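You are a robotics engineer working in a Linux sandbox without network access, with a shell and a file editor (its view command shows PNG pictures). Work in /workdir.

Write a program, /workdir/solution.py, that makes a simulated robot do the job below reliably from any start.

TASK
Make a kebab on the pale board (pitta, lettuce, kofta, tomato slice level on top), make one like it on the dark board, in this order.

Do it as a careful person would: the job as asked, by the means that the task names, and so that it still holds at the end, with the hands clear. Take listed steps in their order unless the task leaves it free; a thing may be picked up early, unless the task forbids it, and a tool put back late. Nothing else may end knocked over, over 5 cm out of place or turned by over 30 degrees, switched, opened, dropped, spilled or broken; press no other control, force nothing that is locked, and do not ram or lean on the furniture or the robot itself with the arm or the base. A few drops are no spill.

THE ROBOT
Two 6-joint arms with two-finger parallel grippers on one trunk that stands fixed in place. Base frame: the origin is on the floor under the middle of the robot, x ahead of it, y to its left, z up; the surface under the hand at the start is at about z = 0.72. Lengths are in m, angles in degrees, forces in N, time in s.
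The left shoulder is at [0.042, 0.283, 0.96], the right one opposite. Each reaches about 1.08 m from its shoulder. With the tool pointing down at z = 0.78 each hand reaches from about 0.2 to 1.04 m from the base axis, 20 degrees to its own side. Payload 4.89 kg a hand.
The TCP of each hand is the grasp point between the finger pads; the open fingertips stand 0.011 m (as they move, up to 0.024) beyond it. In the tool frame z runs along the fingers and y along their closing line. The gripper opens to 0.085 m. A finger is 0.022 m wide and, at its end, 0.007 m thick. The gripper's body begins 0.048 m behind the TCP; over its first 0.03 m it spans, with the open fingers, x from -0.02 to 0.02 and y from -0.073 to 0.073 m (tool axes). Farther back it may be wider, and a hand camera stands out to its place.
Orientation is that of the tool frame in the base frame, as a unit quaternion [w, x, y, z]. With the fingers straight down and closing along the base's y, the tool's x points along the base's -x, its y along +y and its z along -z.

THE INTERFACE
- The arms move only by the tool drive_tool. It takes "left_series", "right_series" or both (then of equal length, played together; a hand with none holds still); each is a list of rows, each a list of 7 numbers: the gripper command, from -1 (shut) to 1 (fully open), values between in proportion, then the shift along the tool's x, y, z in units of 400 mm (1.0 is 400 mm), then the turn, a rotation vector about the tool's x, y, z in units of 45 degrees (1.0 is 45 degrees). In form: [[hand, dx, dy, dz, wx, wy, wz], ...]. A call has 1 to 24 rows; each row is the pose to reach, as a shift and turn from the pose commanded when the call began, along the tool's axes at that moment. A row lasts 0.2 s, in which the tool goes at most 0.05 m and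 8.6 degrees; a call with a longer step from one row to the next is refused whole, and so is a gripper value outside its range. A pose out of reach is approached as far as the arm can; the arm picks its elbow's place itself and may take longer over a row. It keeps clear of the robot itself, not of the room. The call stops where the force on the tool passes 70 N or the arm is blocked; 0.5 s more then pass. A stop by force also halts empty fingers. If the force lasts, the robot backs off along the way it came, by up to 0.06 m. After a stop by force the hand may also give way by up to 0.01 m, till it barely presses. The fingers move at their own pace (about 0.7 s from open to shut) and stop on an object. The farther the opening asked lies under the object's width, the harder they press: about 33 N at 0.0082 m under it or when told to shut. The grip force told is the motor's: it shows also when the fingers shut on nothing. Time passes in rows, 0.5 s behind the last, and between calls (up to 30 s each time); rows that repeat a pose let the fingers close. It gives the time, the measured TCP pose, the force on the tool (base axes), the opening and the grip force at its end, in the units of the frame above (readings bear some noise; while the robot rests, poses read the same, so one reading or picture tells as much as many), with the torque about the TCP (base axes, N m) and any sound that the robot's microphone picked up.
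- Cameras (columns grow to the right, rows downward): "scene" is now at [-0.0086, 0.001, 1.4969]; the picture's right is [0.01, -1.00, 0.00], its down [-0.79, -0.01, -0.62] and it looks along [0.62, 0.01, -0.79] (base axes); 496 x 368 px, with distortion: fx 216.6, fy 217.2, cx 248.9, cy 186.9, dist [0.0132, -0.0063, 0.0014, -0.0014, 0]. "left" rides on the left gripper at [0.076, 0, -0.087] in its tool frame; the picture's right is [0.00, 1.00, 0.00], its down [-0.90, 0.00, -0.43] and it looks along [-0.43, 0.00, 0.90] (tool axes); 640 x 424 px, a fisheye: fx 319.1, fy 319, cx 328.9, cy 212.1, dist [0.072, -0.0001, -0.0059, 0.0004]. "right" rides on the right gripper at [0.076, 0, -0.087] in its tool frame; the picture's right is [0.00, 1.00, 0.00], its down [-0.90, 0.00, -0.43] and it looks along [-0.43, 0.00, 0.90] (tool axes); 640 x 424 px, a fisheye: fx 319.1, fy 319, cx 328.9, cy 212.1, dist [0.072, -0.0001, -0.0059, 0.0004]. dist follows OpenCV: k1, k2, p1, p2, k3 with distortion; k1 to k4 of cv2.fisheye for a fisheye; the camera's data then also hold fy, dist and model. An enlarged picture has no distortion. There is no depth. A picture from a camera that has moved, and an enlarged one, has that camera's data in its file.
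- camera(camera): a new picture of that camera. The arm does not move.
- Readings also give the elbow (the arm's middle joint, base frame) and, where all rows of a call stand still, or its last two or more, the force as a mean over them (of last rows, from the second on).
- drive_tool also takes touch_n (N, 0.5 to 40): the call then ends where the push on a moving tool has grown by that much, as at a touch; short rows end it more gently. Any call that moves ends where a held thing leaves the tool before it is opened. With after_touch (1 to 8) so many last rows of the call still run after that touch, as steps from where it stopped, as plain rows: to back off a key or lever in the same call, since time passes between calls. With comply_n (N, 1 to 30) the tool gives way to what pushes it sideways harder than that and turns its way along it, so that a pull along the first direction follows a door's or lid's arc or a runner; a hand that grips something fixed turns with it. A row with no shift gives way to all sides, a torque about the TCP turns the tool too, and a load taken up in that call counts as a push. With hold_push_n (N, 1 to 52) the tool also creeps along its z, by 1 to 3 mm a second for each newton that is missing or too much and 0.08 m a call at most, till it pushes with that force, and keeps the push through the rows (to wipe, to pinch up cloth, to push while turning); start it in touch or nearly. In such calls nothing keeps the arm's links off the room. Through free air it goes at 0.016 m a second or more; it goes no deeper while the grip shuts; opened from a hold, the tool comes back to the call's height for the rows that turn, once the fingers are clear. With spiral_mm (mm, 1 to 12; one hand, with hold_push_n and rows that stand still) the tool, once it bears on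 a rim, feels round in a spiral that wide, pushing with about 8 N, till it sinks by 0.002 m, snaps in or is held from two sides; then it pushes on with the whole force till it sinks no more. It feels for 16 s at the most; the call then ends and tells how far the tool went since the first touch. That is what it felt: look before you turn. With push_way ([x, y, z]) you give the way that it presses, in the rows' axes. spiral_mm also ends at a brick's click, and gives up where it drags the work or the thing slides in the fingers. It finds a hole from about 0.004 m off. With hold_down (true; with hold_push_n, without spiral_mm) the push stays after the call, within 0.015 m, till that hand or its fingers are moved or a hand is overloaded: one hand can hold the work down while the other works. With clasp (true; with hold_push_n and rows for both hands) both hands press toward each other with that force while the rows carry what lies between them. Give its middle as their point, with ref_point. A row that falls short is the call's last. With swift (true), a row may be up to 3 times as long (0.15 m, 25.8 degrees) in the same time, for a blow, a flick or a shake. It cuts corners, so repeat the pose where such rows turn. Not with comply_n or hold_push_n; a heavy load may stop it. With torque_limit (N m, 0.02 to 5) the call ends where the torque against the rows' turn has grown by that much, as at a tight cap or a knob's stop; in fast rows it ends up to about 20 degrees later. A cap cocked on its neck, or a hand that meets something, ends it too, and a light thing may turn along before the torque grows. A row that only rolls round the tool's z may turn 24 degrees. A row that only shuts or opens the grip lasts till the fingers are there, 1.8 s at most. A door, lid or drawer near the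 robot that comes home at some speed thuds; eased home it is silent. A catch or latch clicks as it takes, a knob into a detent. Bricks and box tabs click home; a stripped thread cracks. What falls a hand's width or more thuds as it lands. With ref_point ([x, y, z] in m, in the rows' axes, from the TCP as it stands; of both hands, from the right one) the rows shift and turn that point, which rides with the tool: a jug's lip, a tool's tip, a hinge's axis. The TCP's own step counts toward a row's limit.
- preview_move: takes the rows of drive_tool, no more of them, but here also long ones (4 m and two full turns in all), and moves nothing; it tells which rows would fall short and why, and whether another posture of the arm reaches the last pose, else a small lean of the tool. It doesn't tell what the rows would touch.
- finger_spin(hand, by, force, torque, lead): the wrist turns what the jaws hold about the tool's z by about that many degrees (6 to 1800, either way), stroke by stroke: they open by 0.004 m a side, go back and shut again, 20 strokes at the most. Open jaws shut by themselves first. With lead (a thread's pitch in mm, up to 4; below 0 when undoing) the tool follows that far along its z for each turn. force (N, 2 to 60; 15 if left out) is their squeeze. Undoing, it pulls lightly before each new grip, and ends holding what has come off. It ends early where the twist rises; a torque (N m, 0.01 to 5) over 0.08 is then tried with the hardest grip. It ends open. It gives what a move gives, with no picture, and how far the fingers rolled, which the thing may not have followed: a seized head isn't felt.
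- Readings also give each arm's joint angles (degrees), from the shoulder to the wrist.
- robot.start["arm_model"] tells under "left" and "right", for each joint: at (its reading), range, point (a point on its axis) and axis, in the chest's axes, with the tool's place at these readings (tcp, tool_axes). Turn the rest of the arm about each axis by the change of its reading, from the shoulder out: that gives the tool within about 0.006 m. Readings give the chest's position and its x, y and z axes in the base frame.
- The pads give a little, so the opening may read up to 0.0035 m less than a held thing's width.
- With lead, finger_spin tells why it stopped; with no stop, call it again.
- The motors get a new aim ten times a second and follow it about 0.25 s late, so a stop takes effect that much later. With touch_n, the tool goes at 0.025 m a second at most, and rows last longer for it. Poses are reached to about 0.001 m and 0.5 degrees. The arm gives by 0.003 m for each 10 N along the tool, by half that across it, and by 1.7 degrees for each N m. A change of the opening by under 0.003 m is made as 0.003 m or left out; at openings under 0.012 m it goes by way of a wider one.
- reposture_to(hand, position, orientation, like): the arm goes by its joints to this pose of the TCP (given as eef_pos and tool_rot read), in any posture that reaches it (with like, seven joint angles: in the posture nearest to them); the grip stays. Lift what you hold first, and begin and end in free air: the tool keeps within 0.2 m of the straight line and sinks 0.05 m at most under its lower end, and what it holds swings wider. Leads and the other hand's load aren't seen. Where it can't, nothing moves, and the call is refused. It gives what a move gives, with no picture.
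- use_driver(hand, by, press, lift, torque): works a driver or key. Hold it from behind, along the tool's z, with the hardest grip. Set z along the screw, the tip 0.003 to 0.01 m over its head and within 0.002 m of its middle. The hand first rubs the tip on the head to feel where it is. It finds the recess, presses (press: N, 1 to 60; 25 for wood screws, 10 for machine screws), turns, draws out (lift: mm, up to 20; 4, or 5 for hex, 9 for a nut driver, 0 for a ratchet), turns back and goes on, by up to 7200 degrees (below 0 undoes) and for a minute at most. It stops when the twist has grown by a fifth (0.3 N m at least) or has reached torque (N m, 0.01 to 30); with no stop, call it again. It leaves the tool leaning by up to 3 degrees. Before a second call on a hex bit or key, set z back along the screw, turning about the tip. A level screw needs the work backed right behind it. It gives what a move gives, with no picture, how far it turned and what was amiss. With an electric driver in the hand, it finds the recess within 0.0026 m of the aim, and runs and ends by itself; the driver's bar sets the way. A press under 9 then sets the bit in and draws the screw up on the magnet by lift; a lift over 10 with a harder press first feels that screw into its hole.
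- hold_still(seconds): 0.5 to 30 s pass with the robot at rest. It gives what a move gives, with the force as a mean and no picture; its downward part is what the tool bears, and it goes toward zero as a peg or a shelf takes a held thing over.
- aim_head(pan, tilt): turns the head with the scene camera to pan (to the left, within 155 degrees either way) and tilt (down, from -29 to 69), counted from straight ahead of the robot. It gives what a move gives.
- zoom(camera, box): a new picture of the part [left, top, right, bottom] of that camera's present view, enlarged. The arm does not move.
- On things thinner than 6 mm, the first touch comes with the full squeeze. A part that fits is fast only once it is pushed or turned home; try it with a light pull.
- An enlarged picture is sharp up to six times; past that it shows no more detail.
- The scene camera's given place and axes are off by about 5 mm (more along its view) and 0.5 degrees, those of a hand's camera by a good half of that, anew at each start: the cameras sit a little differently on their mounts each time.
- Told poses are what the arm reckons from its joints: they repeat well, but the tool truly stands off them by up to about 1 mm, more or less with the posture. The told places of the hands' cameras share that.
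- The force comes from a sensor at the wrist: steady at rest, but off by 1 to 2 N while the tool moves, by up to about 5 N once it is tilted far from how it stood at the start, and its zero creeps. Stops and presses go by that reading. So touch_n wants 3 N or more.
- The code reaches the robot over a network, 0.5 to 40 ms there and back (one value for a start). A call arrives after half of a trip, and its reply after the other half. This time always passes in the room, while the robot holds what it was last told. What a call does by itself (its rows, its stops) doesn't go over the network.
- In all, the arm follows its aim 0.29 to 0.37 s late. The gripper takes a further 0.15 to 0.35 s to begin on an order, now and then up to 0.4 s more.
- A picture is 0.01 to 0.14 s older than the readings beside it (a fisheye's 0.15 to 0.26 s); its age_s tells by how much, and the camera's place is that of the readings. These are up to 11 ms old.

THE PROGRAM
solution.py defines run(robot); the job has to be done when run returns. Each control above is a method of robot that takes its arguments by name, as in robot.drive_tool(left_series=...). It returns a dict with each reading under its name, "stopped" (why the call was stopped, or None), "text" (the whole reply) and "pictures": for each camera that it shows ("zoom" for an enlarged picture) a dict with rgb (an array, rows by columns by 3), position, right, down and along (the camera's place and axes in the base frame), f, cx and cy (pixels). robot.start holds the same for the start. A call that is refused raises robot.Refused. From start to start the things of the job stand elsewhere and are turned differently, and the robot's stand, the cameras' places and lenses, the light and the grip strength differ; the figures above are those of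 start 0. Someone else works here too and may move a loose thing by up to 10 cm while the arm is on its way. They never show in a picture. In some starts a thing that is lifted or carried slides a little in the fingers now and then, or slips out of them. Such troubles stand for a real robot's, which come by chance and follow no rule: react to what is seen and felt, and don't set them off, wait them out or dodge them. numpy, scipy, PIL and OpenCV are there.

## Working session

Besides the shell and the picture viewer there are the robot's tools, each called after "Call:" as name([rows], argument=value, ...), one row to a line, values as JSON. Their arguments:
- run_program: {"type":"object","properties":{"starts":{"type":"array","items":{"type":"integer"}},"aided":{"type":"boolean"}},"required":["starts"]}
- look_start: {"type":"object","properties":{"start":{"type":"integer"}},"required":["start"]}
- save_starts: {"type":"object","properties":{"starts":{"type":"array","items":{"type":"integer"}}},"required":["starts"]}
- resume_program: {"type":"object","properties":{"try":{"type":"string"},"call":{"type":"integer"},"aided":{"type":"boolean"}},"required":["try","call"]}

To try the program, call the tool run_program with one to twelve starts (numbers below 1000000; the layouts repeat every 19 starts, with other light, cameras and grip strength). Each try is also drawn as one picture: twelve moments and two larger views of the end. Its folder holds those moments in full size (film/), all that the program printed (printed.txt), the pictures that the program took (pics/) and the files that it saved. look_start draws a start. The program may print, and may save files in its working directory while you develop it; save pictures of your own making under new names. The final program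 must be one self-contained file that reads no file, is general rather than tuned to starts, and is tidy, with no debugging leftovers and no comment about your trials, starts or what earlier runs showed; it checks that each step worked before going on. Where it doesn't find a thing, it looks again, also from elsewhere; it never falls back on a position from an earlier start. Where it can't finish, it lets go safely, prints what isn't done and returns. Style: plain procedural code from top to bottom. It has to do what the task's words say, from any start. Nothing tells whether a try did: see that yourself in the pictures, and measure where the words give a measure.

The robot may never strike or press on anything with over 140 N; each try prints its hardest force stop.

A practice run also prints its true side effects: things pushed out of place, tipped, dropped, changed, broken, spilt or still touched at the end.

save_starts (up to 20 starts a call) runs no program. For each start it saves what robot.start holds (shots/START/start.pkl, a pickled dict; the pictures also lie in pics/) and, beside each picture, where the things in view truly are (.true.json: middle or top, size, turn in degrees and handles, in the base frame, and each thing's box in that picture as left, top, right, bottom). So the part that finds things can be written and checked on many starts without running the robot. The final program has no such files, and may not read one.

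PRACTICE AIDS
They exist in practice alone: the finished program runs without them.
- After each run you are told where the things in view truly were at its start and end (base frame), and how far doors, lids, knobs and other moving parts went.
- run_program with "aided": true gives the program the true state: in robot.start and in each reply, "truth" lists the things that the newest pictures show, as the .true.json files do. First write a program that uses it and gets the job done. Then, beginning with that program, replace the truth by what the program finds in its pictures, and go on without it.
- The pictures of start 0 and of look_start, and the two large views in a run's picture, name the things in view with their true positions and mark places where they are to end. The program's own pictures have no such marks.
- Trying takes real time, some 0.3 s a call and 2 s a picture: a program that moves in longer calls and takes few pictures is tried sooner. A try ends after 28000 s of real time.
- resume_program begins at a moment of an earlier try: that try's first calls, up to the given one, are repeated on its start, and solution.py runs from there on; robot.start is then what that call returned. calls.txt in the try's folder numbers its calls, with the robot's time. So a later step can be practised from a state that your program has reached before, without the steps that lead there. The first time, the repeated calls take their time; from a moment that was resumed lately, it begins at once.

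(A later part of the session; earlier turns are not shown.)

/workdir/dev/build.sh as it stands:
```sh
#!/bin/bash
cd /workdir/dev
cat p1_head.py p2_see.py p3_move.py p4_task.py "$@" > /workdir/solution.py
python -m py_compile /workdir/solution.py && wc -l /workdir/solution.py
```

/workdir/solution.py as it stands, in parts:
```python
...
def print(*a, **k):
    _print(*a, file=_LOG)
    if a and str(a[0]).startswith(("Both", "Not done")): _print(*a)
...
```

Call:
run_program(starts=[127,133,136,128,131,134], aided=true)

```text
start 127: the program ran to its end; ended at 418 s after 286 calls; force stops 0; side effects: none; picture: runs/118_start127/film.png
truly, at the start (base frame, m): warm pitta middle [0.46, 0.426, 0.751]; warm pitta middle [0.752, 0.332, 0.751]; cos lettuce leaf middle [0.565, -0.298, 0.732], turned -89.0 degrees; cos lettuce leaf middle [0.663, -0.296, 0.732], turned -89.0 degrees; lamb kofta middle [0.411, -0.303, 0.734]; lamb kofta middle [0.482, -0.304, 0.733]; tomato slice middle [0.739, 0.0, 0.729]; tomato slice middle [0.766, -0.071, 0.729]; pale board middle [0.535, 0.196, 0.729], turned -134.0 degrees; dark board middle [0.568, -0.061, 0.729], turned -92.0 degrees; white fillings tray middle [0.541, -0.3, 0.726], turned -89.0 degrees; slatted trivet middle [0.752, 0.332, 0.734], turned -121.0 degrees; slatted trivet middle [0.459, 0.425, 0.734], turned -60.0 degrees; white tomato dish middle [0.753, -0.035, 0.724], turned -70.0 degrees
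truly, at the end (base frame, m): warm pitta middle [0.46, 0.426, 0.751]; warm pitta middle [0.752, 0.332, 0.751]; cos lettuce leaf middle [0.536, 0.196, 0.746], turned -131.0 degrees; cos lettuce leaf middle [0.57, -0.056, 0.746], turned -92.0 degrees; lamb kofta middle [0.409, -0.309, 0.734]; lamb kofta middle [0.48, -0.319, 0.733]; tomato slice middle [0.745, -0.001, 0.729]; tomato slice middle [0.777, -0.07, 0.729]; pale board middle [0.535, 0.196, 0.729], turned -134.0 degrees; dark board middle [0.567, -0.06, 0.729], turned -91.0 degrees; slatted trivet middle [0.459, 0.425, 0.734], turned -60.0 degrees; white fillings tray middle [0.539, -0.322, 0.726], turned -95.0 degrees
Both kebabs are made.

start 133: the program ran to its end; ended at 116 s after 87 calls; force stops 0; side effects: none; picture: runs/118_start133/film.png
truly, at the start (base frame, m): warm pitta middle [0.524, 0.403, 0.751]; warm pitta middle [0.839, 0.341, 0.751]; cos lettuce leaf middle [0.555, -0.323, 0.732], turned -89.0 degrees; cos lettuce leaf middle [0.653, -0.321, 0.732], turned -89.0 degrees; lamb kofta middle [0.401, -0.33, 0.734]; lamb kofta middle [0.473, -0.331, 0.733]; tomato slice middle [0.738, -0.039, 0.729]; tomato slice middle [0.709, -0.109, 0.729]; pale board middle [0.622, 0.167, 0.729], turned -87.0 degrees; dark board middle [0.485, -0.055, 0.729], turned 168.0 degrees; white fillings tray middle [0.531, -0.325, 0.726], turned -89.0 degrees; slatted trivet middle [0.524, 0.403, 0.734], turned -83.0 degrees; white tomato dish middle [0.724, -0.074, 0.724], turned -112.0 degrees; slatted trivet middle [0.839, 0.341, 0.734], turned -71.0 degrees
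truly, at the end (base frame, m): warm pitta middle [0.524, 0.403, 0.751]; warm pitta middle [0.839, 0.341, 0.751]; cos lettuce leaf middle [0.62, 0.164, 0.746], turned -86.0 degrees; cos lettuce leaf middle [0.478, -0.056, 0.746], turned -12.0 degrees; lamb kofta middle [0.401, -0.329, 0.734]; lamb kofta middle [0.473, -0.33, 0.733]; tomato slice middle [0.738, -0.039, 0.729]; tomato slice middle [0.709, -0.109, 0.729]; pale board middle [0.622, 0.167, 0.729], turned -87.0 degrees; dark board middle [0.485, -0.055, 0.729], turned 168.0 degrees; slatted trivet middle [0.524, 0.403, 0.734], turned -83.0 degrees; white fillings tray middle [0.532, -0.324, 0.726], turned -89.0 degrees
Both kebabs are made.

start 136: the program ran to its end; ended at 238 s after 174 calls; force stops 0; side effects: none; picture: runs/118_start136/film.png
truly, at the start (base frame, m): warm pitta middle [0.55, 0.214, 0.745]; warm pitta middle [0.746, 0.192, 0.751]; cos lettuce leaf middle [0.63, -0.489, 0.732], turned -78.0 degrees; cos lettuce leaf middle [0.727, -0.468, 0.732], turned -78.0 degrees; lamb kofta middle [0.481, -0.524, 0.734]; lamb kofta middle [0.551, -0.511, 0.733]; tomato slice middle [0.771, -0.183, 0.729]; tomato slice middle [0.746, -0.255, 0.729]; pale board middle [0.498, 0.034, 0.729], turned -98.0 degrees; dark board middle [0.536, -0.249, 0.729], turned 5.0 degrees; slatted trivet middle [0.585, 0.25, 0.734], turned -90.0 degrees; slatted trivet middle [0.746, 0.193, 0.734], turned -120.0 degrees; white fillings tray middle [0.608, -0.495, 0.726], turned -78.0 degrees; white tomato dish middle [0.759, -0.219, 0.724], turned -109.0 degrees
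truly, at the end (base frame, m): warm pitta middle [0.55, 0.214, 0.745]; warm pitta middle [0.746, 0.192, 0.751]; cos lettuce leaf middle [0.618, -0.35, 0.729], turned 13.0 degrees; cos lettuce leaf middle [0.728, -0.46, 0.732], turned -77.0 degrees; lamb kofta middle [0.484, -0.521, 0.734]; lamb kofta middle [0.554, -0.507, 0.733]; tomato slice middle [0.771, -0.183, 0.729]; tomato slice middle [0.746, -0.255, 0.729]; pale board middle [0.498, 0.034, 0.729], turned -98.0 degrees; dark board middle [0.537, -0.247, 0.729], turned 6.0 degrees; white fillings tray middle [0.61, -0.49, 0.726], turned -77.0 degrees; slatted trivet middle [0.585, 0.25, 0.734], turned -90.0 degrees
Not done: the kebab on the pale board lacks its lettuce and all that comes after it.

start 128: the program ran to its end; ended at 164 s after 111 calls; force stops 0; side effects: none; picture: runs/118_start128/film.png
truly, at the start (base frame, m): warm pitta middle [0.64, 0.43, 0.751]; warm pitta middle [0.827, 0.376, 0.751]; cos lettuce leaf middle [0.717, -0.347, 0.732], turned -105.0 degrees; cos lettuce leaf middle [0.812, -0.373, 0.732], turned -105.0 degrees; lamb kofta middle [0.568, -0.311, 0.734]; lamb kofta middle [0.636, -0.332, 0.733]; tomato slice middle [0.792, 0.169, 0.729]; tomato slice middle [0.811, 0.096, 0.729]; pale board middle [0.584, 0.162, 0.729], turned 75.0 degrees; dark board middle [0.525, -0.071, 0.729], turned 11.0 degrees; white fillings tray middle [0.694, -0.343, 0.726], turned -105.0 degrees; white tomato dish middle [0.801, 0.133, 0.724], turned -76.0 degrees; slatted trivet middle [0.64, 0.429, 0.734], turned -92.0 degrees; slatted trivet middle [0.827, 0.377, 0.734], turned -93.0 degrees
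truly, at the end (base frame, m): warm pitta middle [0.64, 0.43, 0.751]; warm pitta middle [0.827, 0.376, 0.751]; cos lettuce leaf middle [0.584, 0.165, 0.746], turned -105.0 degrees; cos lettuce leaf middle [0.527, -0.077, 0.746], turned -170.0 degrees; lamb kofta middle [0.568, -0.311, 0.734]; lamb kofta middle [0.636, -0.332, 0.733]; tomato slice middle [0.792, 0.169, 0.729]; tomato slice middle [0.811, 0.096, 0.729]; pale board middle [0.584, 0.162, 0.729], turned 75.0 degrees; dark board middle [0.525, -0.071, 0.729], turned 11.0 degrees; slatted trivet middle [0.64, 0.429, 0.734], turned -92.0 degrees; white fillings tray middle [0.694, -0.343, 0.726], turned -105.0 degrees
Both kebabs are made.

start 131: the program ran to its end; ended at 190 s after 138 calls; force stops 0; side effects: none; picture: runs/118_start131/film.png
truly, at the start (base frame, m): warm pitta middle [0.568, 0.327, 0.751]; warm pitta middle [0.81, 0.268, 0.751]; cos lettuce leaf middle [0.717, -0.449, 0.732], turned -97.0 degrees; cos lettuce leaf middle [0.815, -0.461, 0.732], turned -97.0 degrees; lamb kofta middle [0.564, -0.433, 0.734]; lamb kofta middle [0.635, -0.444, 0.733]; tomato slice middle [0.831, -0.029, 0.729]; tomato slice middle [0.875, -0.092, 0.729]; pale board middle [0.599, 0.062, 0.729], turned 8.0 degrees; dark board middle [0.559, -0.156, 0.729], turned 84.0 degrees; white fillings tray middle [0.694, -0.447, 0.726], turned -97.0 degrees; slatted trivet middle [0.568, 0.326, 0.734], turned -103.0 degrees
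truly, at the end (base frame, m): warm pitta middle [0.568, 0.327, 0.751]; warm pitta middle [0.81, 0.268, 0.751]; cos lettuce leaf middle [0.602, 0.064, 0.746], turned -172.0 degrees; cos lettuce leaf middle [0.561, -0.161, 0.746], turned -95.0 degrees; lamb kofta middle [0.564, -0.433, 0.734]; lamb kofta middle [0.635, -0.444, 0.733]; tomato slice middle [0.831, -0.029, 0.729]; tomato slice middle [0.875, -0.092, 0.729]; pale board middle [0.599, 0.062, 0.729], turned 8.0 degrees; dark board middle [0.559, -0.156, 0.729], turned 84.0 degrees; slatted trivet middle [0.568, 0.326, 0.734], turned -103.0 degrees; white fillings tray middle [0.694, -0.447, 0.726], turned -97.0 degrees
Both kebabs are made.

start 134: the program ran to its end; ended at 120 s after 92 calls; force stops 0; side effects: none; picture: runs/118_start134/film.png
truly, at the start (base frame, m): warm pitta middle [0.484, 0.404, 0.751]; warm pitta middle [0.777, 0.371, 0.751]; cos lettuce leaf middle [0.535, -0.346, 0.732], turned -105.0 degrees; cos lettuce leaf middle [0.631, -0.371, 0.732], turned -105.0 degrees; lamb kofta middle [0.386, -0.31, 0.734]; lamb kofta middle [0.455, -0.33, 0.733]; tomato slice middle [0.723, 0.197, 0.729]; tomato slice middle [0.736, 0.122, 0.729]; pale board middle [0.435, 0.21, 0.729], turned -25.0 degrees; dark board middle [0.461, -0.011, 0.729], turned 178.0 degrees; slatted trivet middle [0.484, 0.403, 0.734], turned -55.0 degrees; white fillings tray middle [0.513, -0.341, 0.726], turned -105.0 degrees; white tomato dish middle [0.729, 0.159, 0.724], turned -80.0 degrees; slatted trivet middle [0.777, 0.372, 0.734], turned -80.0 degrees
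truly, at the end (base frame, m): warm pitta middle [0.484, 0.404, 0.751]; warm pitta middle [0.777, 0.371, 0.751]; cos lettuce leaf middle [0.459, -0.014, 0.746], turned -176.0 degrees; cos lettuce leaf middle [0.436, 0.209, 0.746], turned 151.0 degrees; lamb kofta middle [0.386, -0.31, 0.734]; lamb kofta middle [0.454, -0.33, 0.733]; tomato slice middle [0.723, 0.197, 0.729]; tomato slice middle [0.736, 0.122, 0.729]; pale board middle [0.435, 0.21, 0.729], turned -25.0 degrees; dark board middle [0.461, -0.011, 0.729], turned 178.0 degrees; slatted trivet middle [0.484, 0.403, 0.734], turned -55.0 degrees; white fillings tray middle [0.513, -0.341, 0.726], turned -105.0 degrees
Both kebabs are made.
```

```bash
cd /workdir/dev; ./build.sh; python sm.py '118_*'; grep -v '^ *#' ../runs/118_start136/log.txt | cut -c1-170 | head -120
```

```text
1197 /workdir/solution.py
118_start127 4.2N carryfail#16 gone#20 search drag#33 4.7N | miss#52 3.6N carryfail#67 miss#75 drag#85 miss#94 drag#104 nogrip#125 miss#125 drag#135 nogrip#154 miss#154 drag#164 gone#167 search miss#178 drag#188 miss#199 drag#209 nogrip#230 miss#230 drag#240 LOST#250 6.0N LOST#253 carryfail#253 drag#263 4.8N |  |  | t=418.5
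118_start128 4.6N carryfail#16 gone#21 search drag#34 4.8N | miss#58 3.0N carryfail#70 miss#80 drag#90 2.6N |  |  | t=164.1
118_start131 5.4N carryfail#16 drag#32 miss#41 drag#50 28.5N LOST#61 carryfail#61 drag#71 LOST#79 3.4N | miss#97 4.0N carryfail#109 gone#113 search 7.5N |  |  | t=190.2
118_start133 4.8N carryfail#16 drag#27 6.5N | miss#51 5.1N carryfail#63 4.2N |  |  | t=115.5
118_start134 miss#12 2.3N carryfail#24 2.6N | 5.7N carryfail#57 drag#69 9.2N |  |  | t=119.6
118_start136 5.3N carryfail#16 gone#20 search drag#33 miss#40 drag#49 miss#56 drag#65 miss#72 drag#81 miss#88 drag#97 miss#104 drag#113 4.2N carryfail#122 gone#126 search drag#139 miss#146 drag#155 miss#162 drag#171 | Not done: the kebab on the pale board lacks its lettuce and  t=237.6
      TRUTH t=0.0 warm pitta [0.55, 0.214, 0.745] yaw None tilt None top 0.758
      TRUTH t=0.0 warm pitta [0.746, 0.192, 0.751] yaw None tilt None top 0.755 corners [[0.748, 0.271, 0.751], [0.679, 0.152, 0.751], [0.726, 0.111, 0.752], [0.811, 0.24
      TRUTH t=0.0 cos lettuce leaf [0.63, -0.489, 0.732] yaw -78.0 tilt 0 top None
      TRUTH t=0.0 cos lettuce leaf [0.727, -0.468, 0.732] yaw -78.0 tilt 2 top None
      TRUTH t=0.0 lamb kofta [0.481, -0.524, 0.734] yaw None tilt None top 0.744
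      TRUTH t=0.0 lamb kofta [0.551, -0.511, 0.733] yaw None tilt None top 0.743 corners [[0.544, -0.445, 0.729], [0.526, -0.457, 0.733], [0.547, -0.57, 0.729], [0.581, -
      TRUTH t=0.0 tomato slice [0.771, -0.183, 0.729] yaw None tilt None top 0.733
      TRUTH t=0.0 tomato slice [0.746, -0.255, 0.729] yaw None tilt None top 0.733 corners [[0.761, -0.238, 0.729], [0.729, -0.24, 0.729], [0.732, -0.271, 0.729], [0.763,
      TRUTH t=0.0 pale board [0.498, 0.034, 0.729] yaw -98.0 tilt 0 top None
      TRUTH t=0.0 dark board [0.536, -0.249, 0.729] yaw 5.0 tilt 0 top None
      TRUTH t=0.0 slatted trivet [0.585, 0.25, 0.734] yaw -90.0 tilt 0 top None
      TRUTH t=0.0 slatted trivet [0.746, 0.193, 0.734] yaw -120.0 tilt 0 top None
      TRUTH t=0.0 white fillings tray [0.608, -0.495, 0.726] yaw -78.0 tilt 0 top None
      TRUTH t=0.0 white tomato dish [0.759, -0.219, 0.724] yaw -109.0 tilt 0 top None
 mount_error: [ 0.0008 -0.001  -0.0017]
 mount_error: [-0.0013  0.0008 -0.0019]
 survey: 
   lettuce [ 0.625 -0.466] yaw 100 z 0.7240 fit 0.75 | err [-5. 23.] true z 0.732 yaw -78.0
   lettuce [ 0.719 -0.445] yaw 100 z 0.7240 fit 0.74 | err [-8. 23.] true z 0.732 yaw -78.0
   pale board [0.492 0.045] yaw 82 z 0.7200 fit 0.67 | err [-6. 11.] true z 0.729 yaw -98.0
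   dark board [ 0.527 -0.233] yaw 5 z 0.7200 fit 0.70 | err [-9. 16.] true z 0.729 yaw 5.0
 choose_hand: right
 spot: lettuce [ 0.63  -0.487] yaw 103 z 0.7240 fit 0.85 | err [0. 2.] true z 0.732 yaw -78.0
 inspect: lettuce [ 0.63  -0.487] yaw 103 z 0.7240 fit 0.85 | err [0. 2.] true z 0.732 yaw -78.0
 lies_right: False
 choose_grip: {'cost': 0.785, 'along': -0.006, 'turn': 0, 'width': 0.078, 'across': 0.0, 'opening': 0.085}
 spot: lettuce [ 0.63  -0.488] yaw 102 z 0.7240 fit 0.85 | err [0. 1.] true z 0.732 yaw -78.0
 squeeze: True
 pick_filling: lettuce [ 0.63  -0.488] yaw 102 z 0.7237 fit 0.85 | err [1. 1.] true z 0.732 yaw -78.0
DROP ('lettuce', 'pale board') 0.29 [ 0.6255 -0.3503]
      TRUTH t=18.3 cos lettuce leaf [0.608, -0.327, 0.742] yaw -29.0 tilt 16 top None
      TRUTH t=19.1 cos lettuce leaf [0.598, -0.353, 0.729] yaw 9.0 tilt 8 top None
 approach_stack: False
 choose_hand: right
 spot: None
 spot: None
 inspect: None
 spot: lettuce [ 0.589 -0.334] yaw 190 z 0.7240 fit 0.78 | err [-9. 19.] true z 0.729 yaw 9.0
 search: lettuce [ 0.589 -0.334] yaw 190 z 0.7240 fit 0.78 | err [-9. 19.] true z 0.729 yaw 9.0
 choose_hand: right
 spot: lettuce [ 0.597 -0.353] yaw 189 z 0.7240 fit 0.85 | err [-1.  0.] true z 0.729 yaw 9.0
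 inspect: lettuce [ 0.597 -0.353] yaw 189 z 0.7240 fit 0.85 | err [-1.  0.] true z 0.729 yaw 9.0
 lies_right: False
 choose_grip: {'cost': 1.93, 'along': -0.006, 'turn': 0, 'width': 0.078, 'across': 0.0, 'opening': 0.085}
 free_way: [0.0295 0.0052]
 drag: None
 choose_hand: right
 spot: lettuce [ 0.5995 -0.3528] yaw 189 z 0.7240 fit 0.69 | err [0.5 0.2] true z 0.729 yaw 9.0
 inspect: lettuce [ 0.5995 -0.3528] yaw 189 z 0.7240 fit 0.69 | err [0.5 0.2] true z 0.729 yaw 9.0
 lies_right: False
 choose_grip: {'cost': 2.276, 'along': -0.018, 'turn': 0, 'width': 0.075, 'across': 0.0, 'opening': 0.085}
 spot: lettuce [ 0.5985 -0.3518] yaw 189 z 0.7240 fit 0.82 | err [-0.5  1.2] true z 0.729 yaw 9.0
 pick_filling: None
 choose_hand: right
 spot: lettuce [ 0.5985 -0.3528] yaw 190 z 0.7240 fit 0.84 | err [-0.5  0.2] true z 0.729 yaw 9.0
 inspect: lettuce [ 0.5985 -0.3528] yaw 190 z 0.7240 fit 0.84 | err [-0.5  0.2] true z 0.729 yaw 9.0
 lies_right: False
 choose_grip: {'cost': 2.414, 'along': 0.058, 'turn': 0, 'width': 0.07, 'across': 0.0, 'opening': 0.078}
 free_way: [0.0295 0.0052]
 drag: None
 choose_hand: right
 spot: lettuce [ 0.6011 -0.3526] yaw 190 z 0.7240 fit 0.69 | err [1.1 0.4] true z 0.729 yaw 10.0
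 inspect: lettuce [ 0.6011 -0.3526] yaw 190 z 0.7240 fit 0.69 | err [1.1 0.4] true z 0.729 yaw 10.0
 lies_right: False
 choose_grip: {'cost': 2.471, 'along': 0.02, 'turn': 0, 'width': 0.08, 'across': 0.0, 'opening': 0.085}
 spot: lettuce [ 0.5981 -0.3526] yaw 190 z 0.7240 fit 0.84 | err [-1.9  0.4] true z 0.729 yaw 10.0
 pick_filling: None
 choose_hand: right
 spot: lettuce [ 0.6001 -0.3526] yaw 190 z 0.7240 fit 0.85 | err [0.1 0.4] true z 0.729 yaw 10.0
 inspect: lettuce [ 0.6001 -0.3526] yaw 190 z 0.7240 fit 0.85 | err [0.1 0.4] true z 0.729 yaw 10.0
 lies_right: False
 choose_grip: {'cost': 2.642, 'along': -0.006, 'turn': 0, 'width': 0.078, 'across': 0.0, 'opening': 0.085}
 free_way: [0.0295 0.0052]
 drag: None
 choose_hand: right
 spot: lettuce [ 0.6016 -0.3524] yaw 189 z 0.7240 fit 0.69 | err [0.6 0.6] true z 0.729 yaw 10.0
 inspect: lettuce [ 0.6016 -0.3524] yaw 189 z 0.7240 fit 0.69 | err [0.6 0.6] true z 0.729 yaw 10.0
 lies_right: False
 choose_grip: {'cost': 2.723, 'along': -0.038, 'turn': 0, 'width': 0.063, 'across': 0.0, 'opening': 0.071}
 spot: lettuce [ 0.6006 -0.3524] yaw 189 z 0.7240 fit 0.74 | err [-0.4  0.6] true z 0.729 yaw 10.0
 pick_filling: None
 choose_hand: right
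 spot: lettuce [ 0.6006 -0.3524] yaw 190 z 0.7240 fit 0.84 | err [-0.4  0.6] true z 0.729 yaw 10.0
 inspect: lettuce [ 0.6006 -0.3524] yaw 190 z 0.7240 fit 0.84 | err [-0.4  0.6] true z 0.729 yaw 10.0
 lies_right: False
 choose_grip: {'cost': 3.096, 'along': 0.058, 'turn': 0, 'width': 0.07, 'across': 0.0, 'opening': 0.078}
 free_way: [0.0295 0.0052]
      TRUTH t=109.6 cos lettuce leaf [0.603, -0.353, 0.729] yaw 10.0 tilt 7 top None
 drag: None
 choose_hand: right
 spot: lettuce [ 0.6042 -0.3512] yaw 189 z 0.7240 fit 0.70 | err [1.2 1.8] true z 0.729 yaw 10.0
 inspect: lettuce [ 0.6042 -0.3512] yaw 189 z 0.7240 fit 0.70 | err [1.2 1.8] true z 0.729 yaw 10.0
 lies_right: False
 choose_grip: {'cost': 2.746, 'along': -0.018, 'turn': 0, 'width': 0.075, 'across': 0.0, 'opening': 0.085}
 spot: lettuce [ 0.6022 -0.3512] yaw 190 z 0.7240 fit 0.83 | err [-0.8  1.8] true z 0.729 yaw 10.0
 pick_filling: None
 choose_hand: right
 spot: lettuce [ 0.6022 -0.3522] yaw 190 z 0.7240 fit 0.84 | err [-0.8  0.8] true z 0.729 yaw 10.0
 inspect: lettuce [ 0.6022 -0.3522] yaw 190 z 0.7240 fit 0.84 | err [-0.8  0.8] true z 0.729 yaw 10.0
 lies_right: False
 choose_grip: {'cost': 3.274, 'along': -0.038, 'turn': 0, 'width': 0.063, 'across': -0.002, 'opening': 0.075}
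 free_way: [0.0295 0.0052]
 drag: None
 choose_hand: right
 spot: lettuce [ 0.6037 -0.353 ] yaw 188 z 0.7240 fit 0.70 | err [-0.3  0. ] true z 0.728 yaw 8.0
 inspect: lettuce [ 0.6037 -0.353 ] yaw 188 z 0.7240 fit 0.70 | err [-0.3  0. ] true z 0.728 yaw 8.0
 lies_right: False
 choose_grip: {'cost': 3.086, 'along': -0.006, 'turn': 0, 'width': 0.078, 'across': 0.0, 'opening': 0.085}
 spot: lettuce [ 0.6017 -0.352 ] yaw 189 z 0.7240 fit 0.85 | err [-2.3  1. ] true z 0.728 yaw 8.0
 pick_filling: None
 choose_hand: right
 spot: lettuce [ 0.6037 -0.353 ] yaw 189 z 0.7240 fit 0.86 | err [-0.3  0. ] true z 0.728 yaw 8.0
 inspect: lettuce [ 0.6037 -0.353 ] yaw 189 z 0.7240 fit 0.86 | err [-0.3  0. ] true z 0.728 yaw 8.0
 lies_right: False
 choose_grip: {'cost': 3.138, 'along': 0.02, 'turn': 0, 'width': 0.08, 'across': 0.0, 'opening': 0.085}
 free_way: [0.0295 0.0052]
      TRUTH t=151.9 cos lettuce leaf [0.633, -0.349, 0.728] yaw 8.0 tilt 2 top None
 drag: None
 choose_hand: right
 spot: lettuce [ 0.6313 -0.3497] yaw 188 z 0.7240 fit 0.85 | err [-1.7 -0.7] true z 0.728 yaw 7.0
```

```bash
cd /workdir/dev; grep -E '^ +#(2[6-9]|3[0-4]|4[3-9]|5[0-9]|6[0-5]|10[7-9]|11[0-3]) ' ../runs/118_start136/log.txt | cut -c1-220; ls ../runs/118_start136/pics | head -30
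```

```text
  #26 t=None camera {'camera': 'right'}
  #27 t=36.9 r rows 8 p [0.4484, -0.56, 1.0105] F [0.1, -0.1, 0.2] w 0.0853 gf 0.1   
  #28 t=None camera {'camera': 'scene'}
  #29 t=None zoom {'camera': 'scene', 'box': [79, 124, 388, 269]}
  #30 t=39.9 r rows 11 p [0.5963, -0.3525, 0.7987] F [0.5, 0.1, 0.7] w 0.0151 gf 0.0   
  #31 t=44.1 r rows 20 p [0.597, -0.353, 0.7513] F [0.4, -0.1, 0.7] w 0.0151 gf 0.0 {'touch_n': 3} STOP stopped in row 18 (right hand): the force on the tool changed by as much as was asked; the commanded pose now  
  #32 t=45.5 r rows 9 p [0.6016, -0.3526, 0.7512] F [0.7, -0.2, 0.7] w 0.0151 gf 0.0 {'touch_n': 8} STOP stopped in row 4 (right hand): the force on the tool changed by as much as was asked; the commanded pose now l 
  #33 t=47.2 r rows 1 p [0.6025, -0.3515, 0.7902] F [0.4, -0.3, 0.1] w 0.0151 gf 0.1   
  #34 t=49.3 r rows 4 p [0.6569, -0.3418, 0.834] F [0.0, -0.1, -0.2] w 0.0853 gf 0.0   
  #43 t=57.7 r rows 8 p [0.4497, -0.5604, 1.0116] F [0.6, -0.1, 0.0] w 0.0853 gf 0.0   
  #44 t=None camera {'camera': 'scene'}
  #45 t=None zoom {'camera': 'scene', 'box': [79, 124, 388, 269]}
  #46 t=61.0 r rows 11 p [0.5983, -0.3531, 0.7994] F [0.0, -0.4, 0.5] w 0.0151 gf 0.0   
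  #47 t=65.1 r rows 20 p [0.5993, -0.3531, 0.7512] F [0.4, -0.1, 1.3] w 0.0151 gf 0.0 {'touch_n': 3} STOP stopped in row 18 (right hand): the force on the tool changed by as much as was asked; the commanded pose now  
  #48 t=66.7 r rows 9 p [0.6083, -0.3521, 0.7511] F [0.7, -0.3, 0.2] w 0.0151 gf 0.0 {'touch_n': 8} STOP stopped in row 5 (right hand): the force on the tool changed by as much as was asked; the commanded pose now l 
  #49 t=67.5 r rows 1 p [0.6078, -0.3521, 0.7901] F [0.5, -0.6, -0.3] w 0.0151 gf 0.0   
  #50 t=69.0 r rows 4 p [0.6574, -0.3413, 0.8346] F [0.4, -0.2, 0.2] w 0.0853 gf 0.0   
  #51 t=None camera {'camera': 'right'}
  #52 t=70.6 r rows 4 p [0.5805, -0.3561, 0.7744] F [0.3, -0.1, 0.5] w 0.0853 gf 0.0   
  #53 t=None camera {'camera': 'right'}
  #54 t=71.6 r rows 1 p [0.5778, -0.3558, 0.7565] F [0.2, -0.2, 0.2] w 0.0853 gf 0.1   
  #55 t=73.2 r rows 11 p [0.5779, -0.3555, 0.7486] F [0.1, 0.1, 0.6] w 0.0853 gf 0.1 {'touch_n': 3} STOP stopped in row 5 (right hand): the force on the tool changed by as much as was asked; the commanded pose now l 
  #56 t=74.0 r rows 1 p [0.5776, -0.3556, 0.7737] F [0.2, -0.5, 0.0] w 0.0853 gf 0.0   
  #57 t=75.5 r rows 4 p [0.6299, -0.3471, 0.8347] F [-0.2, -0.2, 0.2] w 0.0853 gf 0.0   
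  #58 t=None camera {'camera': 'right'}
  #59 t=78.1 r rows 8 p [0.4496, -0.5601, 1.0114] F [-0.1, 0.1, 0.2] w 0.0853 gf 0.0   
  #60 t=None camera {'camera': 'scene'}
  #61 t=None zoom {'camera': 'scene', 'box': [79, 124, 388, 269]}
  #62 t=82.2 r rows 11 p [0.5993, -0.3536, 0.7989] F [0.4, 0.3, 0.5] w 0.0151 gf 0.1   
  #63 t=86.4 r rows 20 p [0.6002, -0.3537, 0.7509] F [0.3, -0.1, 0.9] w 0.0151 gf 0.0 {'touch_n': 3} STOP stopped in row 19 (right hand): the force on the tool changed by as much as was asked; the commanded pose now  
  #64 t=87.7 r rows 9 p [0.6032, -0.3531, 0.7511] F [0.3, -0.4, 0.3] w 0.0151 gf 0.1 {'touch_n': 8} STOP stopped in row 4 (right hand): the force on the tool changed by as much as was asked; the commanded pose now l 
  #65 t=88.7 r rows 1 p [0.6029, -0.3532, 0.7904] F [0.1, -0.5, -0.1] w 0.0151 gf 0.0   
  #107 t=142.0 r rows 8 p [0.4493, -0.5598, 1.0109] F [0.5, -0.4, -0.2] w 0.0848 gf 0.1   
  #108 t=None camera {'camera': 'scene'}
  #109 t=None zoom {'camera': 'scene', 'box': [79, 124, 388, 269]}
  #110 t=145.0 r rows 11 p [0.6031, -0.3522, 0.7989] F [0.2, -0.3, 0.3] w 0.0148 gf 0.1   
  #111 t=149.4 r rows 20 p [0.6032, -0.3526, 0.7484] F [0.4, -0.5, 0.7] w 0.0148 gf 0.1 {'touch_n': 3} STOP stopped in row 19 (right hand): the force on the tool changed by as much as was asked; the commanded pose now  
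  #112 t=151.9 r rows 9 p [0.6397, -0.3467, 0.7483] F [-1.9, -0.4, 3.2] w 0.0148 gf 0.0 {'touch_n': 8}  
  #113 t=152.7 r rows 1 p [0.639, -0.3457, 0.7876] F [0.0, -0.4, 0.0] w 0.0148 gf 0.2   
000_left.json
000_left.png
000_right.json
000_right.png
000_scene.json
000_scene.png
004_scene.json
004_scene.png
005_zoom.json
005_zoom.png
007_right.json
007_right.png
009_right.json
009_right.png
020_right.json
020_right.png
023_right.json
023_right.png
025_right.json
025_right.png
028_scene.json
028_scene.png
029_zoom.json
029_zoom.png
031_right.json
031_right.png
034_scene.json
034_scene.png
035_zoom.json
035_zoom.png
```

```bash
cd /workdir/dev; mkdir -p v13 && cp p1_head.py p2_see.py p3_move.py p4_task.py v13/; awk 'length>120' ../solution.py | wc -l; python -m pyflakes ../solution.py 2>&1 | head; python - <<'E'
import re,ast
s=open('/workdir/solution.py').read()
t=ast.parse(s)
names=[n.name for n in t.body if isinstance(n,ast.FunctionDef)]
for n in t.body:
    if isinstance(n,ast.Assign):
        for x in ast.walk(n.targets[0]):
            if isinstance(x,ast.Name): names.append(x.id)
for n in names:
    if len(re.findall(r'\b'+n+r'\b',s))<2: print('unused',n)
E
```

```text
0
python3.13: No module named pyflakes
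```

Call:
run_program(starts=[150,151,152,153,154,155,156,157,158,159,160,161])

```text
start 150: the program ran to its end; ended at 311 s after 217 calls; force stops 0; side effects: none; picture: runs/119_start150/film.png
truly, at the start (base frame, m): warm pitta middle [0.568, 0.327, 0.751]; warm pitta middle [0.81, 0.268, 0.751]; cos lettuce leaf middle [0.717, -0.449, 0.732], turned -97.0 degrees; cos lettuce leaf middle [0.815, -0.461, 0.732], turned -97.0 degrees; lamb kofta middle [0.564, -0.433, 0.734]; lamb kofta middle [0.635, -0.444, 0.733]; tomato slice middle [0.831, -0.029, 0.729]; tomato slice middle [0.875, -0.092, 0.729]; pale board middle [0.599, 0.062, 0.729], turned 8.0 degrees; dark board middle [0.559, -0.156, 0.729], turned 84.0 degrees; slatted trivet middle [0.81, 0.268, 0.734], turned -124.0 degrees; slatted trivet middle [0.568, 0.326, 0.734], turned -103.0 degrees; white fillings tray middle [0.694, -0.447, 0.726], turned -97.0 degrees; white tomato dish middle [0.853, -0.061, 0.724], turned -55.0 degrees
truly, at the end (base frame, m): warm pitta middle [0.596, 0.063, 0.741]; warm pitta middle [0.557, -0.152, 0.741]; cos lettuce leaf middle [0.589, 0.061, 0.75], turned -175.0 degrees; cos lettuce leaf middle [0.557, -0.151, 0.75], turned -93.0 degrees; lamb kofta middle [0.587, 0.061, 0.756]; lamb kofta middle [0.559, -0.15, 0.756]; tomato slice middle [0.586, 0.059, 0.769]; tomato slice middle [0.56, -0.146, 0.769]; pale board middle [0.599, 0.062, 0.729], turned 8.0 degrees; dark board middle [0.559, -0.156, 0.729], turned 84.0 degrees; slatted trivet middle [0.568, 0.326, 0.734], turned -103.0 degrees; white fillings tray middle [0.694, -0.447, 0.726], turned -97.0 degrees
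Both kebabs are made.

start 151: the program ran to its end; ended at 315 s after 210 calls; force stops 0; side effects: none; picture: runs/119_start151/film.png
truly, at the start (base frame, m): warm pitta middle [0.475, 0.263, 0.751]; warm pitta middle [0.791, 0.201, 0.751]; cos lettuce leaf middle [0.576, -0.473, 0.732], turned -87.0 degrees; cos lettuce leaf middle [0.674, -0.468, 0.732], turned -87.0 degrees; lamb kofta middle [0.422, -0.483, 0.734]; lamb kofta middle [0.494, -0.482, 0.733]; tomato slice middle [0.749, 0.018, 0.729]; tomato slice middle [0.751, -0.058, 0.729]; pale board middle [0.534, 0.03, 0.729], turned -37.0 degrees; dark board middle [0.496, -0.221, 0.729], turned 29.0 degrees; slatted trivet middle [0.791, 0.201, 0.734], turned -93.0 degrees; slatted trivet middle [0.475, 0.263, 0.734], turned -97.0 degrees; white tomato dish middle [0.75, -0.02, 0.724], turned -89.0 degrees; white fillings tray middle [0.553, -0.475, 0.726], turned -87.0 degrees
truly, at the end (base frame, m): warm pitta middle [0.535, 0.022, 0.741]; warm pitta middle [0.501, -0.214, 0.741]; cos lettuce leaf middle [0.498, -0.214, 0.75], turned 27.0 degrees; cos lettuce leaf middle [0.535, 0.025, 0.749], turned -38.0 degrees; lamb kofta middle [0.498, -0.211, 0.756]; lamb kofta middle [0.538, 0.023, 0.756]; tomato slice middle [0.534, 0.027, 0.769]; tomato slice middle [0.496, -0.212, 0.769]; pale board middle [0.534, 0.03, 0.729], turned -37.0 degrees; dark board middle [0.496, -0.221, 0.729], turned 29.0 degrees; white fillings tray middle [0.553, -0.475, 0.726], turned -87.0 degrees; slatted trivet middle [0.475, 0.263, 0.734], turned -97.0 degrees
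Both kebabs are made.

start 152: the program ran to its end; ended at 333 s after 224 calls; force stops 0; side effects: none; picture: runs/119_start152/film.png
truly, at the start (base frame, m): warm pitta middle [0.524, 0.403, 0.751]; warm pitta middle [0.839, 0.341, 0.751]; cos lettuce leaf middle [0.555, -0.323, 0.732], turned -89.0 degrees; cos lettuce leaf middle [0.653, -0.321, 0.732], turned -89.0 degrees; lamb kofta middle [0.401, -0.33, 0.734]; lamb kofta middle [0.473, -0.331, 0.733]; tomato slice middle [0.738, -0.039, 0.729]; tomato slice middle [0.709, -0.109, 0.729]; pale board middle [0.622, 0.167, 0.729], turned -87.0 degrees; dark board middle [0.485, -0.055, 0.729], turned 168.0 degrees; slatted trivet middle [0.524, 0.403, 0.734], turned -83.0 degrees; white fillings tray middle [0.531, -0.325, 0.726], turned -89.0 degrees; slatted trivet middle [0.839, 0.341, 0.734], turned -71.0 degrees; white tomato dish middle [0.724, -0.074, 0.724], turned -112.0 degrees
truly, at the end (base frame, m): warm pitta middle [0.623, 0.172, 0.741]; warm pitta middle [0.487, -0.061, 0.741]; cos lettuce leaf middle [0.487, -0.06, 0.75], turned -9.0 degrees; cos lettuce leaf middle [0.628, 0.167, 0.75], turned -85.0 degrees; lamb kofta middle [0.489, -0.061, 0.756]; lamb kofta middle [0.628, 0.163, 0.756]; tomato slice middle [0.629, 0.17, 0.769]; tomato slice middle [0.487, -0.06, 0.769]; pale board middle [0.622, 0.167, 0.729], turned -87.0 degrees; dark board middle [0.485, -0.055, 0.729], turned 168.0 degrees; slatted trivet middle [0.524, 0.403, 0.734], turned -83.0 degrees; white fillings tray middle [0.531, -0.325, 0.726], turned -89.0 degrees
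Both kebabs are made.

start 153: the program ran to its end; ended at 397 s after 236 calls; force stops 0; side effects: none; picture: runs/119_start153/film.png
truly, at the start (base frame, m): warm pitta middle [0.484, 0.404, 0.751]; warm pitta middle [0.777, 0.371, 0.751]; cos lettuce leaf middle [0.535, -0.346, 0.732], turned -105.0 degrees; cos lettuce leaf middle [0.631, -0.371, 0.732], turned -105.0 degrees; lamb kofta middle [0.386, -0.31, 0.734]; lamb kofta middle [0.455, -0.33, 0.733]; tomato slice middle [0.723, 0.197, 0.729]; tomato slice middle [0.736, 0.122, 0.729]; pale board middle [0.435, 0.21, 0.729], turned -25.0 degrees; dark board middle [0.461, -0.011, 0.729], turned 178.0 degrees; slatted trivet middle [0.484, 0.403, 0.734], turned -55.0 degrees; white fillings tray middle [0.513, -0.341, 0.726], turned -105.0 degrees; white tomato dish middle [0.729, 0.159, 0.724], turned -80.0 degrees; slatted trivet middle [0.777, 0.372, 0.734], turned -80.0 degrees
truly, at the end (base frame, m): warm pitta middle [0.439, 0.21, 0.741]; warm pitta middle [0.466, -0.01, 0.741]; cos lettuce leaf middle [0.44, 0.214, 0.75], turned 157.0 degrees; cos lettuce leaf middle [0.469, -0.015, 0.749], turned 179.0 degrees; lamb kofta middle [0.466, -0.015, 0.756]; lamb kofta middle [0.445, 0.21, 0.756]; tomato slice middle [0.464, -0.016, 0.769]; tomato slice middle [0.438, 0.214, 0.769]; pale board middle [0.435, 0.21, 0.729], turned -25.0 degrees; dark board middle [0.461, -0.011, 0.729], turned 178.0 degrees; slatted trivet middle [0.484, 0.403, 0.734], turned -55.0 degrees; white fillings tray middle [0.513, -0.341, 0.726], turned -105.0 degrees
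Both kebabs are made.

start 154: the program ran to its end; ended at 354 s after 218 calls; force stops 0; side effects: none; picture: runs/119_start154/film.png
truly, at the start (base frame, m): warm pitta middle [0.536, 0.471, 0.751]; warm pitta middle [0.807, 0.341, 0.751]; cos lettuce leaf middle [0.621, -0.28, 0.732], turned -89.0 degrees; cos lettuce leaf middle [0.72, -0.278, 0.732], turned -89.0 degrees; lamb kofta middle [0.468, -0.286, 0.734]; lamb kofta middle [0.539, -0.287, 0.733]; tomato slice middle [0.878, 0.063, 0.729]; tomato slice middle [0.841, -0.003, 0.729]; pale board middle [0.487, 0.238, 0.729], turned 93.0 degrees; dark board middle [0.678, -0.035, 0.729], turned -88.0 degrees; white fillings tray middle [0.598, -0.282, 0.726], turned -89.0 degrees; slatted trivet middle [0.808, 0.341, 0.734], turned -123.0 degrees; slatted trivet middle [0.536, 0.47, 0.734], turned -70.0 degrees; white tomato dish middle [0.859, 0.03, 0.724], turned -120.0 degrees
truly, at the end (base frame, m): warm pitta middle [0.485, 0.244, 0.741]; warm pitta middle [0.678, -0.038, 0.741]; cos lettuce leaf middle [0.676, -0.04, 0.75], turned -84.0 degrees; cos lettuce leaf middle [0.487, 0.245, 0.749], turned -89.0 degrees; lamb kofta middle [0.675, -0.044, 0.756]; lamb kofta middle [0.486, 0.241, 0.756]; tomato slice middle [0.677, -0.045, 0.769]; tomato slice middle [0.488, 0.242, 0.769]; pale board middle [0.487, 0.238, 0.729], turned 93.0 degrees; dark board middle [0.678, -0.035, 0.729], turned -88.0 degrees; slatted trivet middle [0.536, 0.47, 0.734], turned -70.0 degrees; white fillings tray middle [0.598, -0.282, 0.726], turned -89.0 degrees
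Both kebabs are made.

start 155: the program ran to its end; ended at 334 s after 222 calls; force stops 0; side effects: none; picture: runs/119_start155/film.png
truly, at the start (base frame, m): warm pitta middle [0.55, 0.214, 0.745]; warm pitta middle [0.746, 0.192, 0.751]; cos lettuce leaf middle [0.63, -0.489, 0.732], turned -78.0 degrees; cos lettuce leaf middle [0.727, -0.468, 0.732], turned -78.0 degrees; lamb kofta middle [0.481, -0.524, 0.734]; lamb kofta middle [0.551, -0.511, 0.733]; tomato slice middle [0.771, -0.183, 0.729]; tomato slice middle [0.746, -0.255, 0.729]; pale board middle [0.498, 0.034, 0.729], turned -98.0 degrees; dark board middle [0.536, -0.249, 0.729], turned 5.0 degrees; white fillings tray middle [0.608, -0.495, 0.726], turned -78.0 degrees; slatted trivet middle [0.585, 0.25, 0.734], turned -90.0 degrees; white tomato dish middle [0.759, -0.219, 0.724], turned -109.0 degrees; slatted trivet middle [0.746, 0.193, 0.734], turned -120.0 degrees
truly, at the end (base frame, m): warm pitta middle [0.526, -0.258, 0.741]; warm pitta middle [0.501, 0.031, 0.741]; cos lettuce leaf middle [0.528, -0.257, 0.75], turned 14.0 degrees; cos lettuce leaf middle [0.497, 0.027, 0.75], turned -90.0 degrees; lamb kofta middle [0.525, -0.256, 0.756]; lamb kofta middle [0.495, 0.022, 0.756]; tomato slice middle [0.495, 0.03, 0.769]; tomato slice middle [0.525, -0.256, 0.77]; pale board middle [0.498, 0.035, 0.729], turned -98.0 degrees; dark board middle [0.536, -0.249, 0.729], turned 5.0 degrees; white fillings tray middle [0.608, -0.495, 0.726], turned -78.0 degrees; slatted trivet middle [0.585, 0.25, 0.734], turned -90.0 degrees
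Both kebabs are made.

start 156: the program ran to its end; ended at 328 s after 302 calls; force stops 0; side effects: none; picture: runs/119_start156/film.png
truly, at the start (base frame, m): warm pitta middle [0.583, 0.417, 0.751]; warm pitta middle [0.894, 0.389, 0.751]; cos lettuce leaf middle [0.871, -0.24, 0.732], turned -106.0 degrees; cos lettuce leaf middle [0.965, -0.268, 0.732], turned -106.0 degrees; lamb kofta middle [0.722, -0.201, 0.734]; lamb kofta middle [0.79, -0.223, 0.733]; tomato slice middle [0.863, 0.1, 0.729]; tomato slice middle [0.863, 0.024, 0.729]; pale board middle [0.616, 0.194, 0.729], turned 171.0 degrees; dark board middle [0.478, -0.022, 0.729], turned 8.0 degrees; white fillings tray middle [0.848, -0.236, 0.726], turned -106.0 degrees; slatted trivet middle [0.582, 0.416, 0.734], turned -121.0 degrees; white tomato dish middle [0.863, 0.062, 0.724], turned -90.0 degrees
truly, at the end (base frame, m): warm pitta middle [0.622, 0.191, 0.741]; warm pitta middle [0.476, -0.019, 0.741]; cos lettuce leaf middle [0.624, 0.192, 0.749], turned 173.0 degrees; cos lettuce leaf middle [0.485, -0.014, 0.75], turned -165.0 degrees; lamb kofta middle [0.483, -0.012, 0.756]; lamb kofta middle [0.622, 0.192, 0.755]; tomato slice middle [0.482, -0.01, 0.77]; tomato slice middle [0.624, 0.191, 0.769]; pale board middle [0.616, 0.194, 0.729], turned 171.0 degrees; dark board middle [0.478, -0.022, 0.729], turned 8.0 degrees; slatted trivet middle [0.582, 0.416, 0.734], turned -121.0 degrees
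Both kebabs are made.

start 157: the program ran to its end; ended at 359 s after 217 calls; force stops 0; side effects: none; picture: runs/119_start157/film.png
truly, at the start (base frame, m): warm pitta middle [0.676, 0.364, 0.751]; warm pitta middle [0.861, 0.327, 0.751]; cos lettuce leaf middle [0.702, -0.382, 0.732], turned -89.0 degrees; cos lettuce leaf middle [0.801, -0.381, 0.732], turned -89.0 degrees; lamb kofta middle [0.549, -0.386, 0.734]; lamb kofta middle [0.62, -0.388, 0.733]; tomato slice middle [0.913, 0.127, 0.729]; tomato slice middle [0.872, 0.062, 0.729]; pale board middle [0.635, 0.163, 0.729], turned 2.0 degrees; dark board middle [0.605, -0.088, 0.729], turned -40.0 degrees; white fillings tray middle [0.679, -0.384, 0.726], turned -89.0 degrees; slatted trivet middle [0.676, 0.364, 0.734], turned -97.0 degrees
truly, at the end (base frame, m): warm pitta middle [0.632, 0.165, 0.741]; warm pitta middle [0.599, -0.084, 0.741]; cos lettuce leaf middle [0.622, 0.172, 0.75], turned -177.0 degrees; cos lettuce leaf middle [0.6, -0.088, 0.749], turned 140.0 degrees; lamb kofta middle [0.62, 0.173, 0.756]; lamb kofta middle [0.602, -0.091, 0.755]; tomato slice middle [0.619, 0.174, 0.77]; tomato slice middle [0.599, -0.086, 0.769]; pale board middle [0.635, 0.163, 0.729], turned 2.0 degrees; dark board middle [0.605, -0.088, 0.729], turned -40.0 degrees; slatted trivet middle [0.676, 0.364, 0.734], turned -97.0 degrees; white fillings tray middle [0.679, -0.384, 0.726], turned -89.0 degrees
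Both kebabs are made.

start 158: the program ran to its end; ended at 352 s after 214 calls; force stops 0; side effects: none; picture: runs/119_start158/film.png
truly, at the start (base frame, m): warm pitta middle [0.507, 0.411, 0.751]; warm pitta middle [0.786, 0.324, 0.751]; cos lettuce leaf middle [0.648, -0.342, 0.732], turned -102.0 degrees; cos lettuce leaf middle [0.745, -0.363, 0.732], turned -102.0 degrees; lamb kofta middle [0.498, -0.312, 0.734]; lamb kofta middle [0.567, -0.33, 0.733]; tomato slice middle [0.776, 0.097, 0.729]; tomato slice middle [0.768, 0.022, 0.729]; pale board middle [0.548, 0.179, 0.729], turned -107.0 degrees; dark board middle [0.589, -0.074, 0.729], turned -97.0 degrees; slatted trivet middle [0.786, 0.324, 0.734], turned -66.0 degrees; white fillings tray middle [0.625, -0.339, 0.726], turned -102.0 degrees; white tomato dish middle [0.772, 0.059, 0.724], turned -96.0 degrees; slatted trivet middle [0.507, 0.41, 0.734], turned -91.0 degrees
truly, at the end (base frame, m): warm pitta middle [0.548, 0.18, 0.741]; warm pitta middle [0.584, -0.079, 0.741]; cos lettuce leaf middle [0.545, 0.18, 0.75], turned -107.0 degrees; cos lettuce leaf middle [0.584, -0.085, 0.749], turned -100.0 degrees; lamb kofta middle [0.543, 0.177, 0.756]; lamb kofta middle [0.584, -0.085, 0.756]; tomato slice middle [0.544, 0.175, 0.769]; tomato slice middle [0.585, -0.082, 0.769]; pale board middle [0.548, 0.179, 0.729], turned -107.0 degrees; dark board middle [0.589, -0.074, 0.729], turned -97.0 degrees; slatted trivet middle [0.507, 0.41, 0.734], turned -91.0 degrees; white fillings tray middle [0.626, -0.339, 0.726], turned -102.0 degrees
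Both kebabs are made.

start 159: the program ran to its end; ended at 335 s after 215 calls; force stops 0; side effects: none; picture: runs/119_start159/film.png
truly, at the start (base frame, m): warm pitta middle [0.573, 0.475, 0.751]; warm pitta middle [0.762, 0.42, 0.751]; cos lettuce leaf middle [0.714, -0.296, 0.732], turned -92.0 degrees; cos lettuce leaf middle [0.813, -0.299, 0.732], turned -92.0 degrees; lamb kofta middle [0.56, -0.294, 0.734]; lamb kofta middle [0.632, -0.299, 0.733]; tomato slice middle [0.779, 0.096, 0.729]; tomato slice middle [0.792, 0.021, 0.729]; pale board middle [0.475, 0.214, 0.729], turned -125.0 degrees; dark board middle [0.517, -0.028, 0.729], turned 169.0 degrees; white fillings tray middle [0.691, -0.297, 0.726], turned -92.0 degrees; slatted trivet middle [0.573, 0.474, 0.734], turned -90.0 degrees; slatted trivet middle [0.762, 0.421, 0.734], turned -61.0 degrees; white tomato dish middle [0.786, 0.059, 0.724], turned -80.0 degrees
truly, at the end (base frame, m): warm pitta middle [0.478, 0.217, 0.741]; warm pitta middle [0.516, -0.032, 0.741]; cos lettuce leaf middle [0.478, 0.214, 0.75], turned -121.0 degrees; cos lettuce leaf middle [0.522, -0.036, 0.749], turned 161.0 degrees; lamb kofta middle [0.476, 0.213, 0.756]; lamb kofta middle [0.527, -0.038, 0.755]; tomato slice middle [0.528, -0.04, 0.769]; tomato slice middle [0.476, 0.211, 0.77]; pale board middle [0.475, 0.214, 0.729], turned -125.0 degrees; dark board middle [0.517, -0.028, 0.729], turned 169.0 degrees; slatted trivet middle [0.573, 0.474, 0.734], turned -90.0 degrees; slatted trivet middle [0.762, 0.421, 0.734], turned -61.0 degrees
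Both kebabs are made.

start 160: the program ran to its end; ended at 347 s after 215 calls; force stops 0; side effects: none; picture: runs/119_start160/film.png
truly, at the start (base frame, m): warm pitta middle [0.474, 0.328, 0.751]; warm pitta middle [0.748, 0.235, 0.751]; cos lettuce leaf middle [0.556, -0.409, 0.732], turned -85.0 degrees; cos lettuce leaf middle [0.654, -0.4, 0.732], turned -85.0 degrees; lamb kofta middle [0.403, -0.424, 0.734]; lamb kofta middle [0.475, -0.421, 0.733]; tomato slice middle [0.767, 0.066, 0.729]; tomato slice middle [0.732, -0.001, 0.729]; pale board middle [0.568, 0.085, 0.729], turned -95.0 degrees; dark board middle [0.452, -0.161, 0.729], turned 98.0 degrees; white fillings tray middle [0.533, -0.412, 0.726], turned -85.0 degrees; slatted trivet middle [0.748, 0.236, 0.734], turned -73.0 degrees; slatted trivet middle [0.473, 0.327, 0.734], turned -114.0 degrees; white tomato dish middle [0.749, 0.033, 0.724], turned -117.0 degrees
truly, at the end (base frame, m): warm pitta middle [0.571, 0.098, 0.741]; warm pitta middle [0.448, -0.164, 0.741]; cos lettuce leaf middle [0.448, -0.173, 0.75], turned -86.0 degrees; cos lettuce leaf middle [0.572, 0.093, 0.75], turned -92.0 degrees; lamb kofta middle [0.445, -0.174, 0.756]; lamb kofta middle [0.57, 0.091, 0.756]; tomato slice middle [0.444, -0.173, 0.769]; tomato slice middle [0.57, 0.096, 0.769]; pale board middle [0.568, 0.085, 0.729], turned -95.0 degrees; dark board middle [0.452, -0.161, 0.729], turned 98.0 degrees; white fillings tray middle [0.533, -0.412, 0.726], turned -85.0 degrees; slatted trivet middle [0.474, 0.327, 0.734], turned -114.0 degrees
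Both kebabs are made.

start 161: the program ran to its end; ended at 356 s after 230 calls; force stops 0; side effects: none; picture: runs/119_start161/film.png
truly, at the start (base frame, m): warm pitta middle [0.446, 0.241, 0.751]; warm pitta middle [0.7, 0.195, 0.751]; cos lettuce leaf middle [0.558, -0.493, 0.732], turned -73.0 degrees; cos lettuce leaf middle [0.653, -0.464, 0.732], turned -73.0 degrees; lamb kofta middle [0.412, -0.541, 0.734]; lamb kofta middle [0.481, -0.522, 0.733]; tomato slice middle [0.75, -0.041, 0.729]; tomato slice middle [0.744, -0.116, 0.729]; pale board middle [0.387, -0.019, 0.729], turned 98.0 degrees; dark board middle [0.566, -0.202, 0.729], turned -86.0 degrees; white fillings tray middle [0.537, -0.501, 0.726], turned -73.0 degrees; slatted trivet middle [0.7, 0.196, 0.734], turned -74.0 degrees; slatted trivet middle [0.446, 0.24, 0.734], turned -85.0 degrees; white tomato dish middle [0.747, -0.078, 0.724], turned -94.0 degrees
truly, at the end (base frame, m): warm pitta middle [0.386, -0.025, 0.741]; warm pitta middle [0.567, -0.207, 0.741]; cos lettuce leaf middle [0.565, -0.219, 0.75], turned -85.0 degrees; cos lettuce leaf middle [0.384, -0.033, 0.75], turned -88.0 degrees; lamb kofta middle [0.38, -0.037, 0.756]; lamb kofta middle [0.564, -0.225, 0.756]; tomato slice middle [0.378, -0.033, 0.77]; tomato slice middle [0.564, -0.227, 0.769]; pale board middle [0.387, -0.018, 0.729], turned 98.0 degrees; dark board middle [0.566, -0.202, 0.729], turned -86.0 degrees; white fillings tray middle [0.537, -0.501, 0.726], turned -73.0 degrees; slatted trivet middle [0.446, 0.24, 0.734], turned -85.0 degrees
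Both kebabs are made.
```

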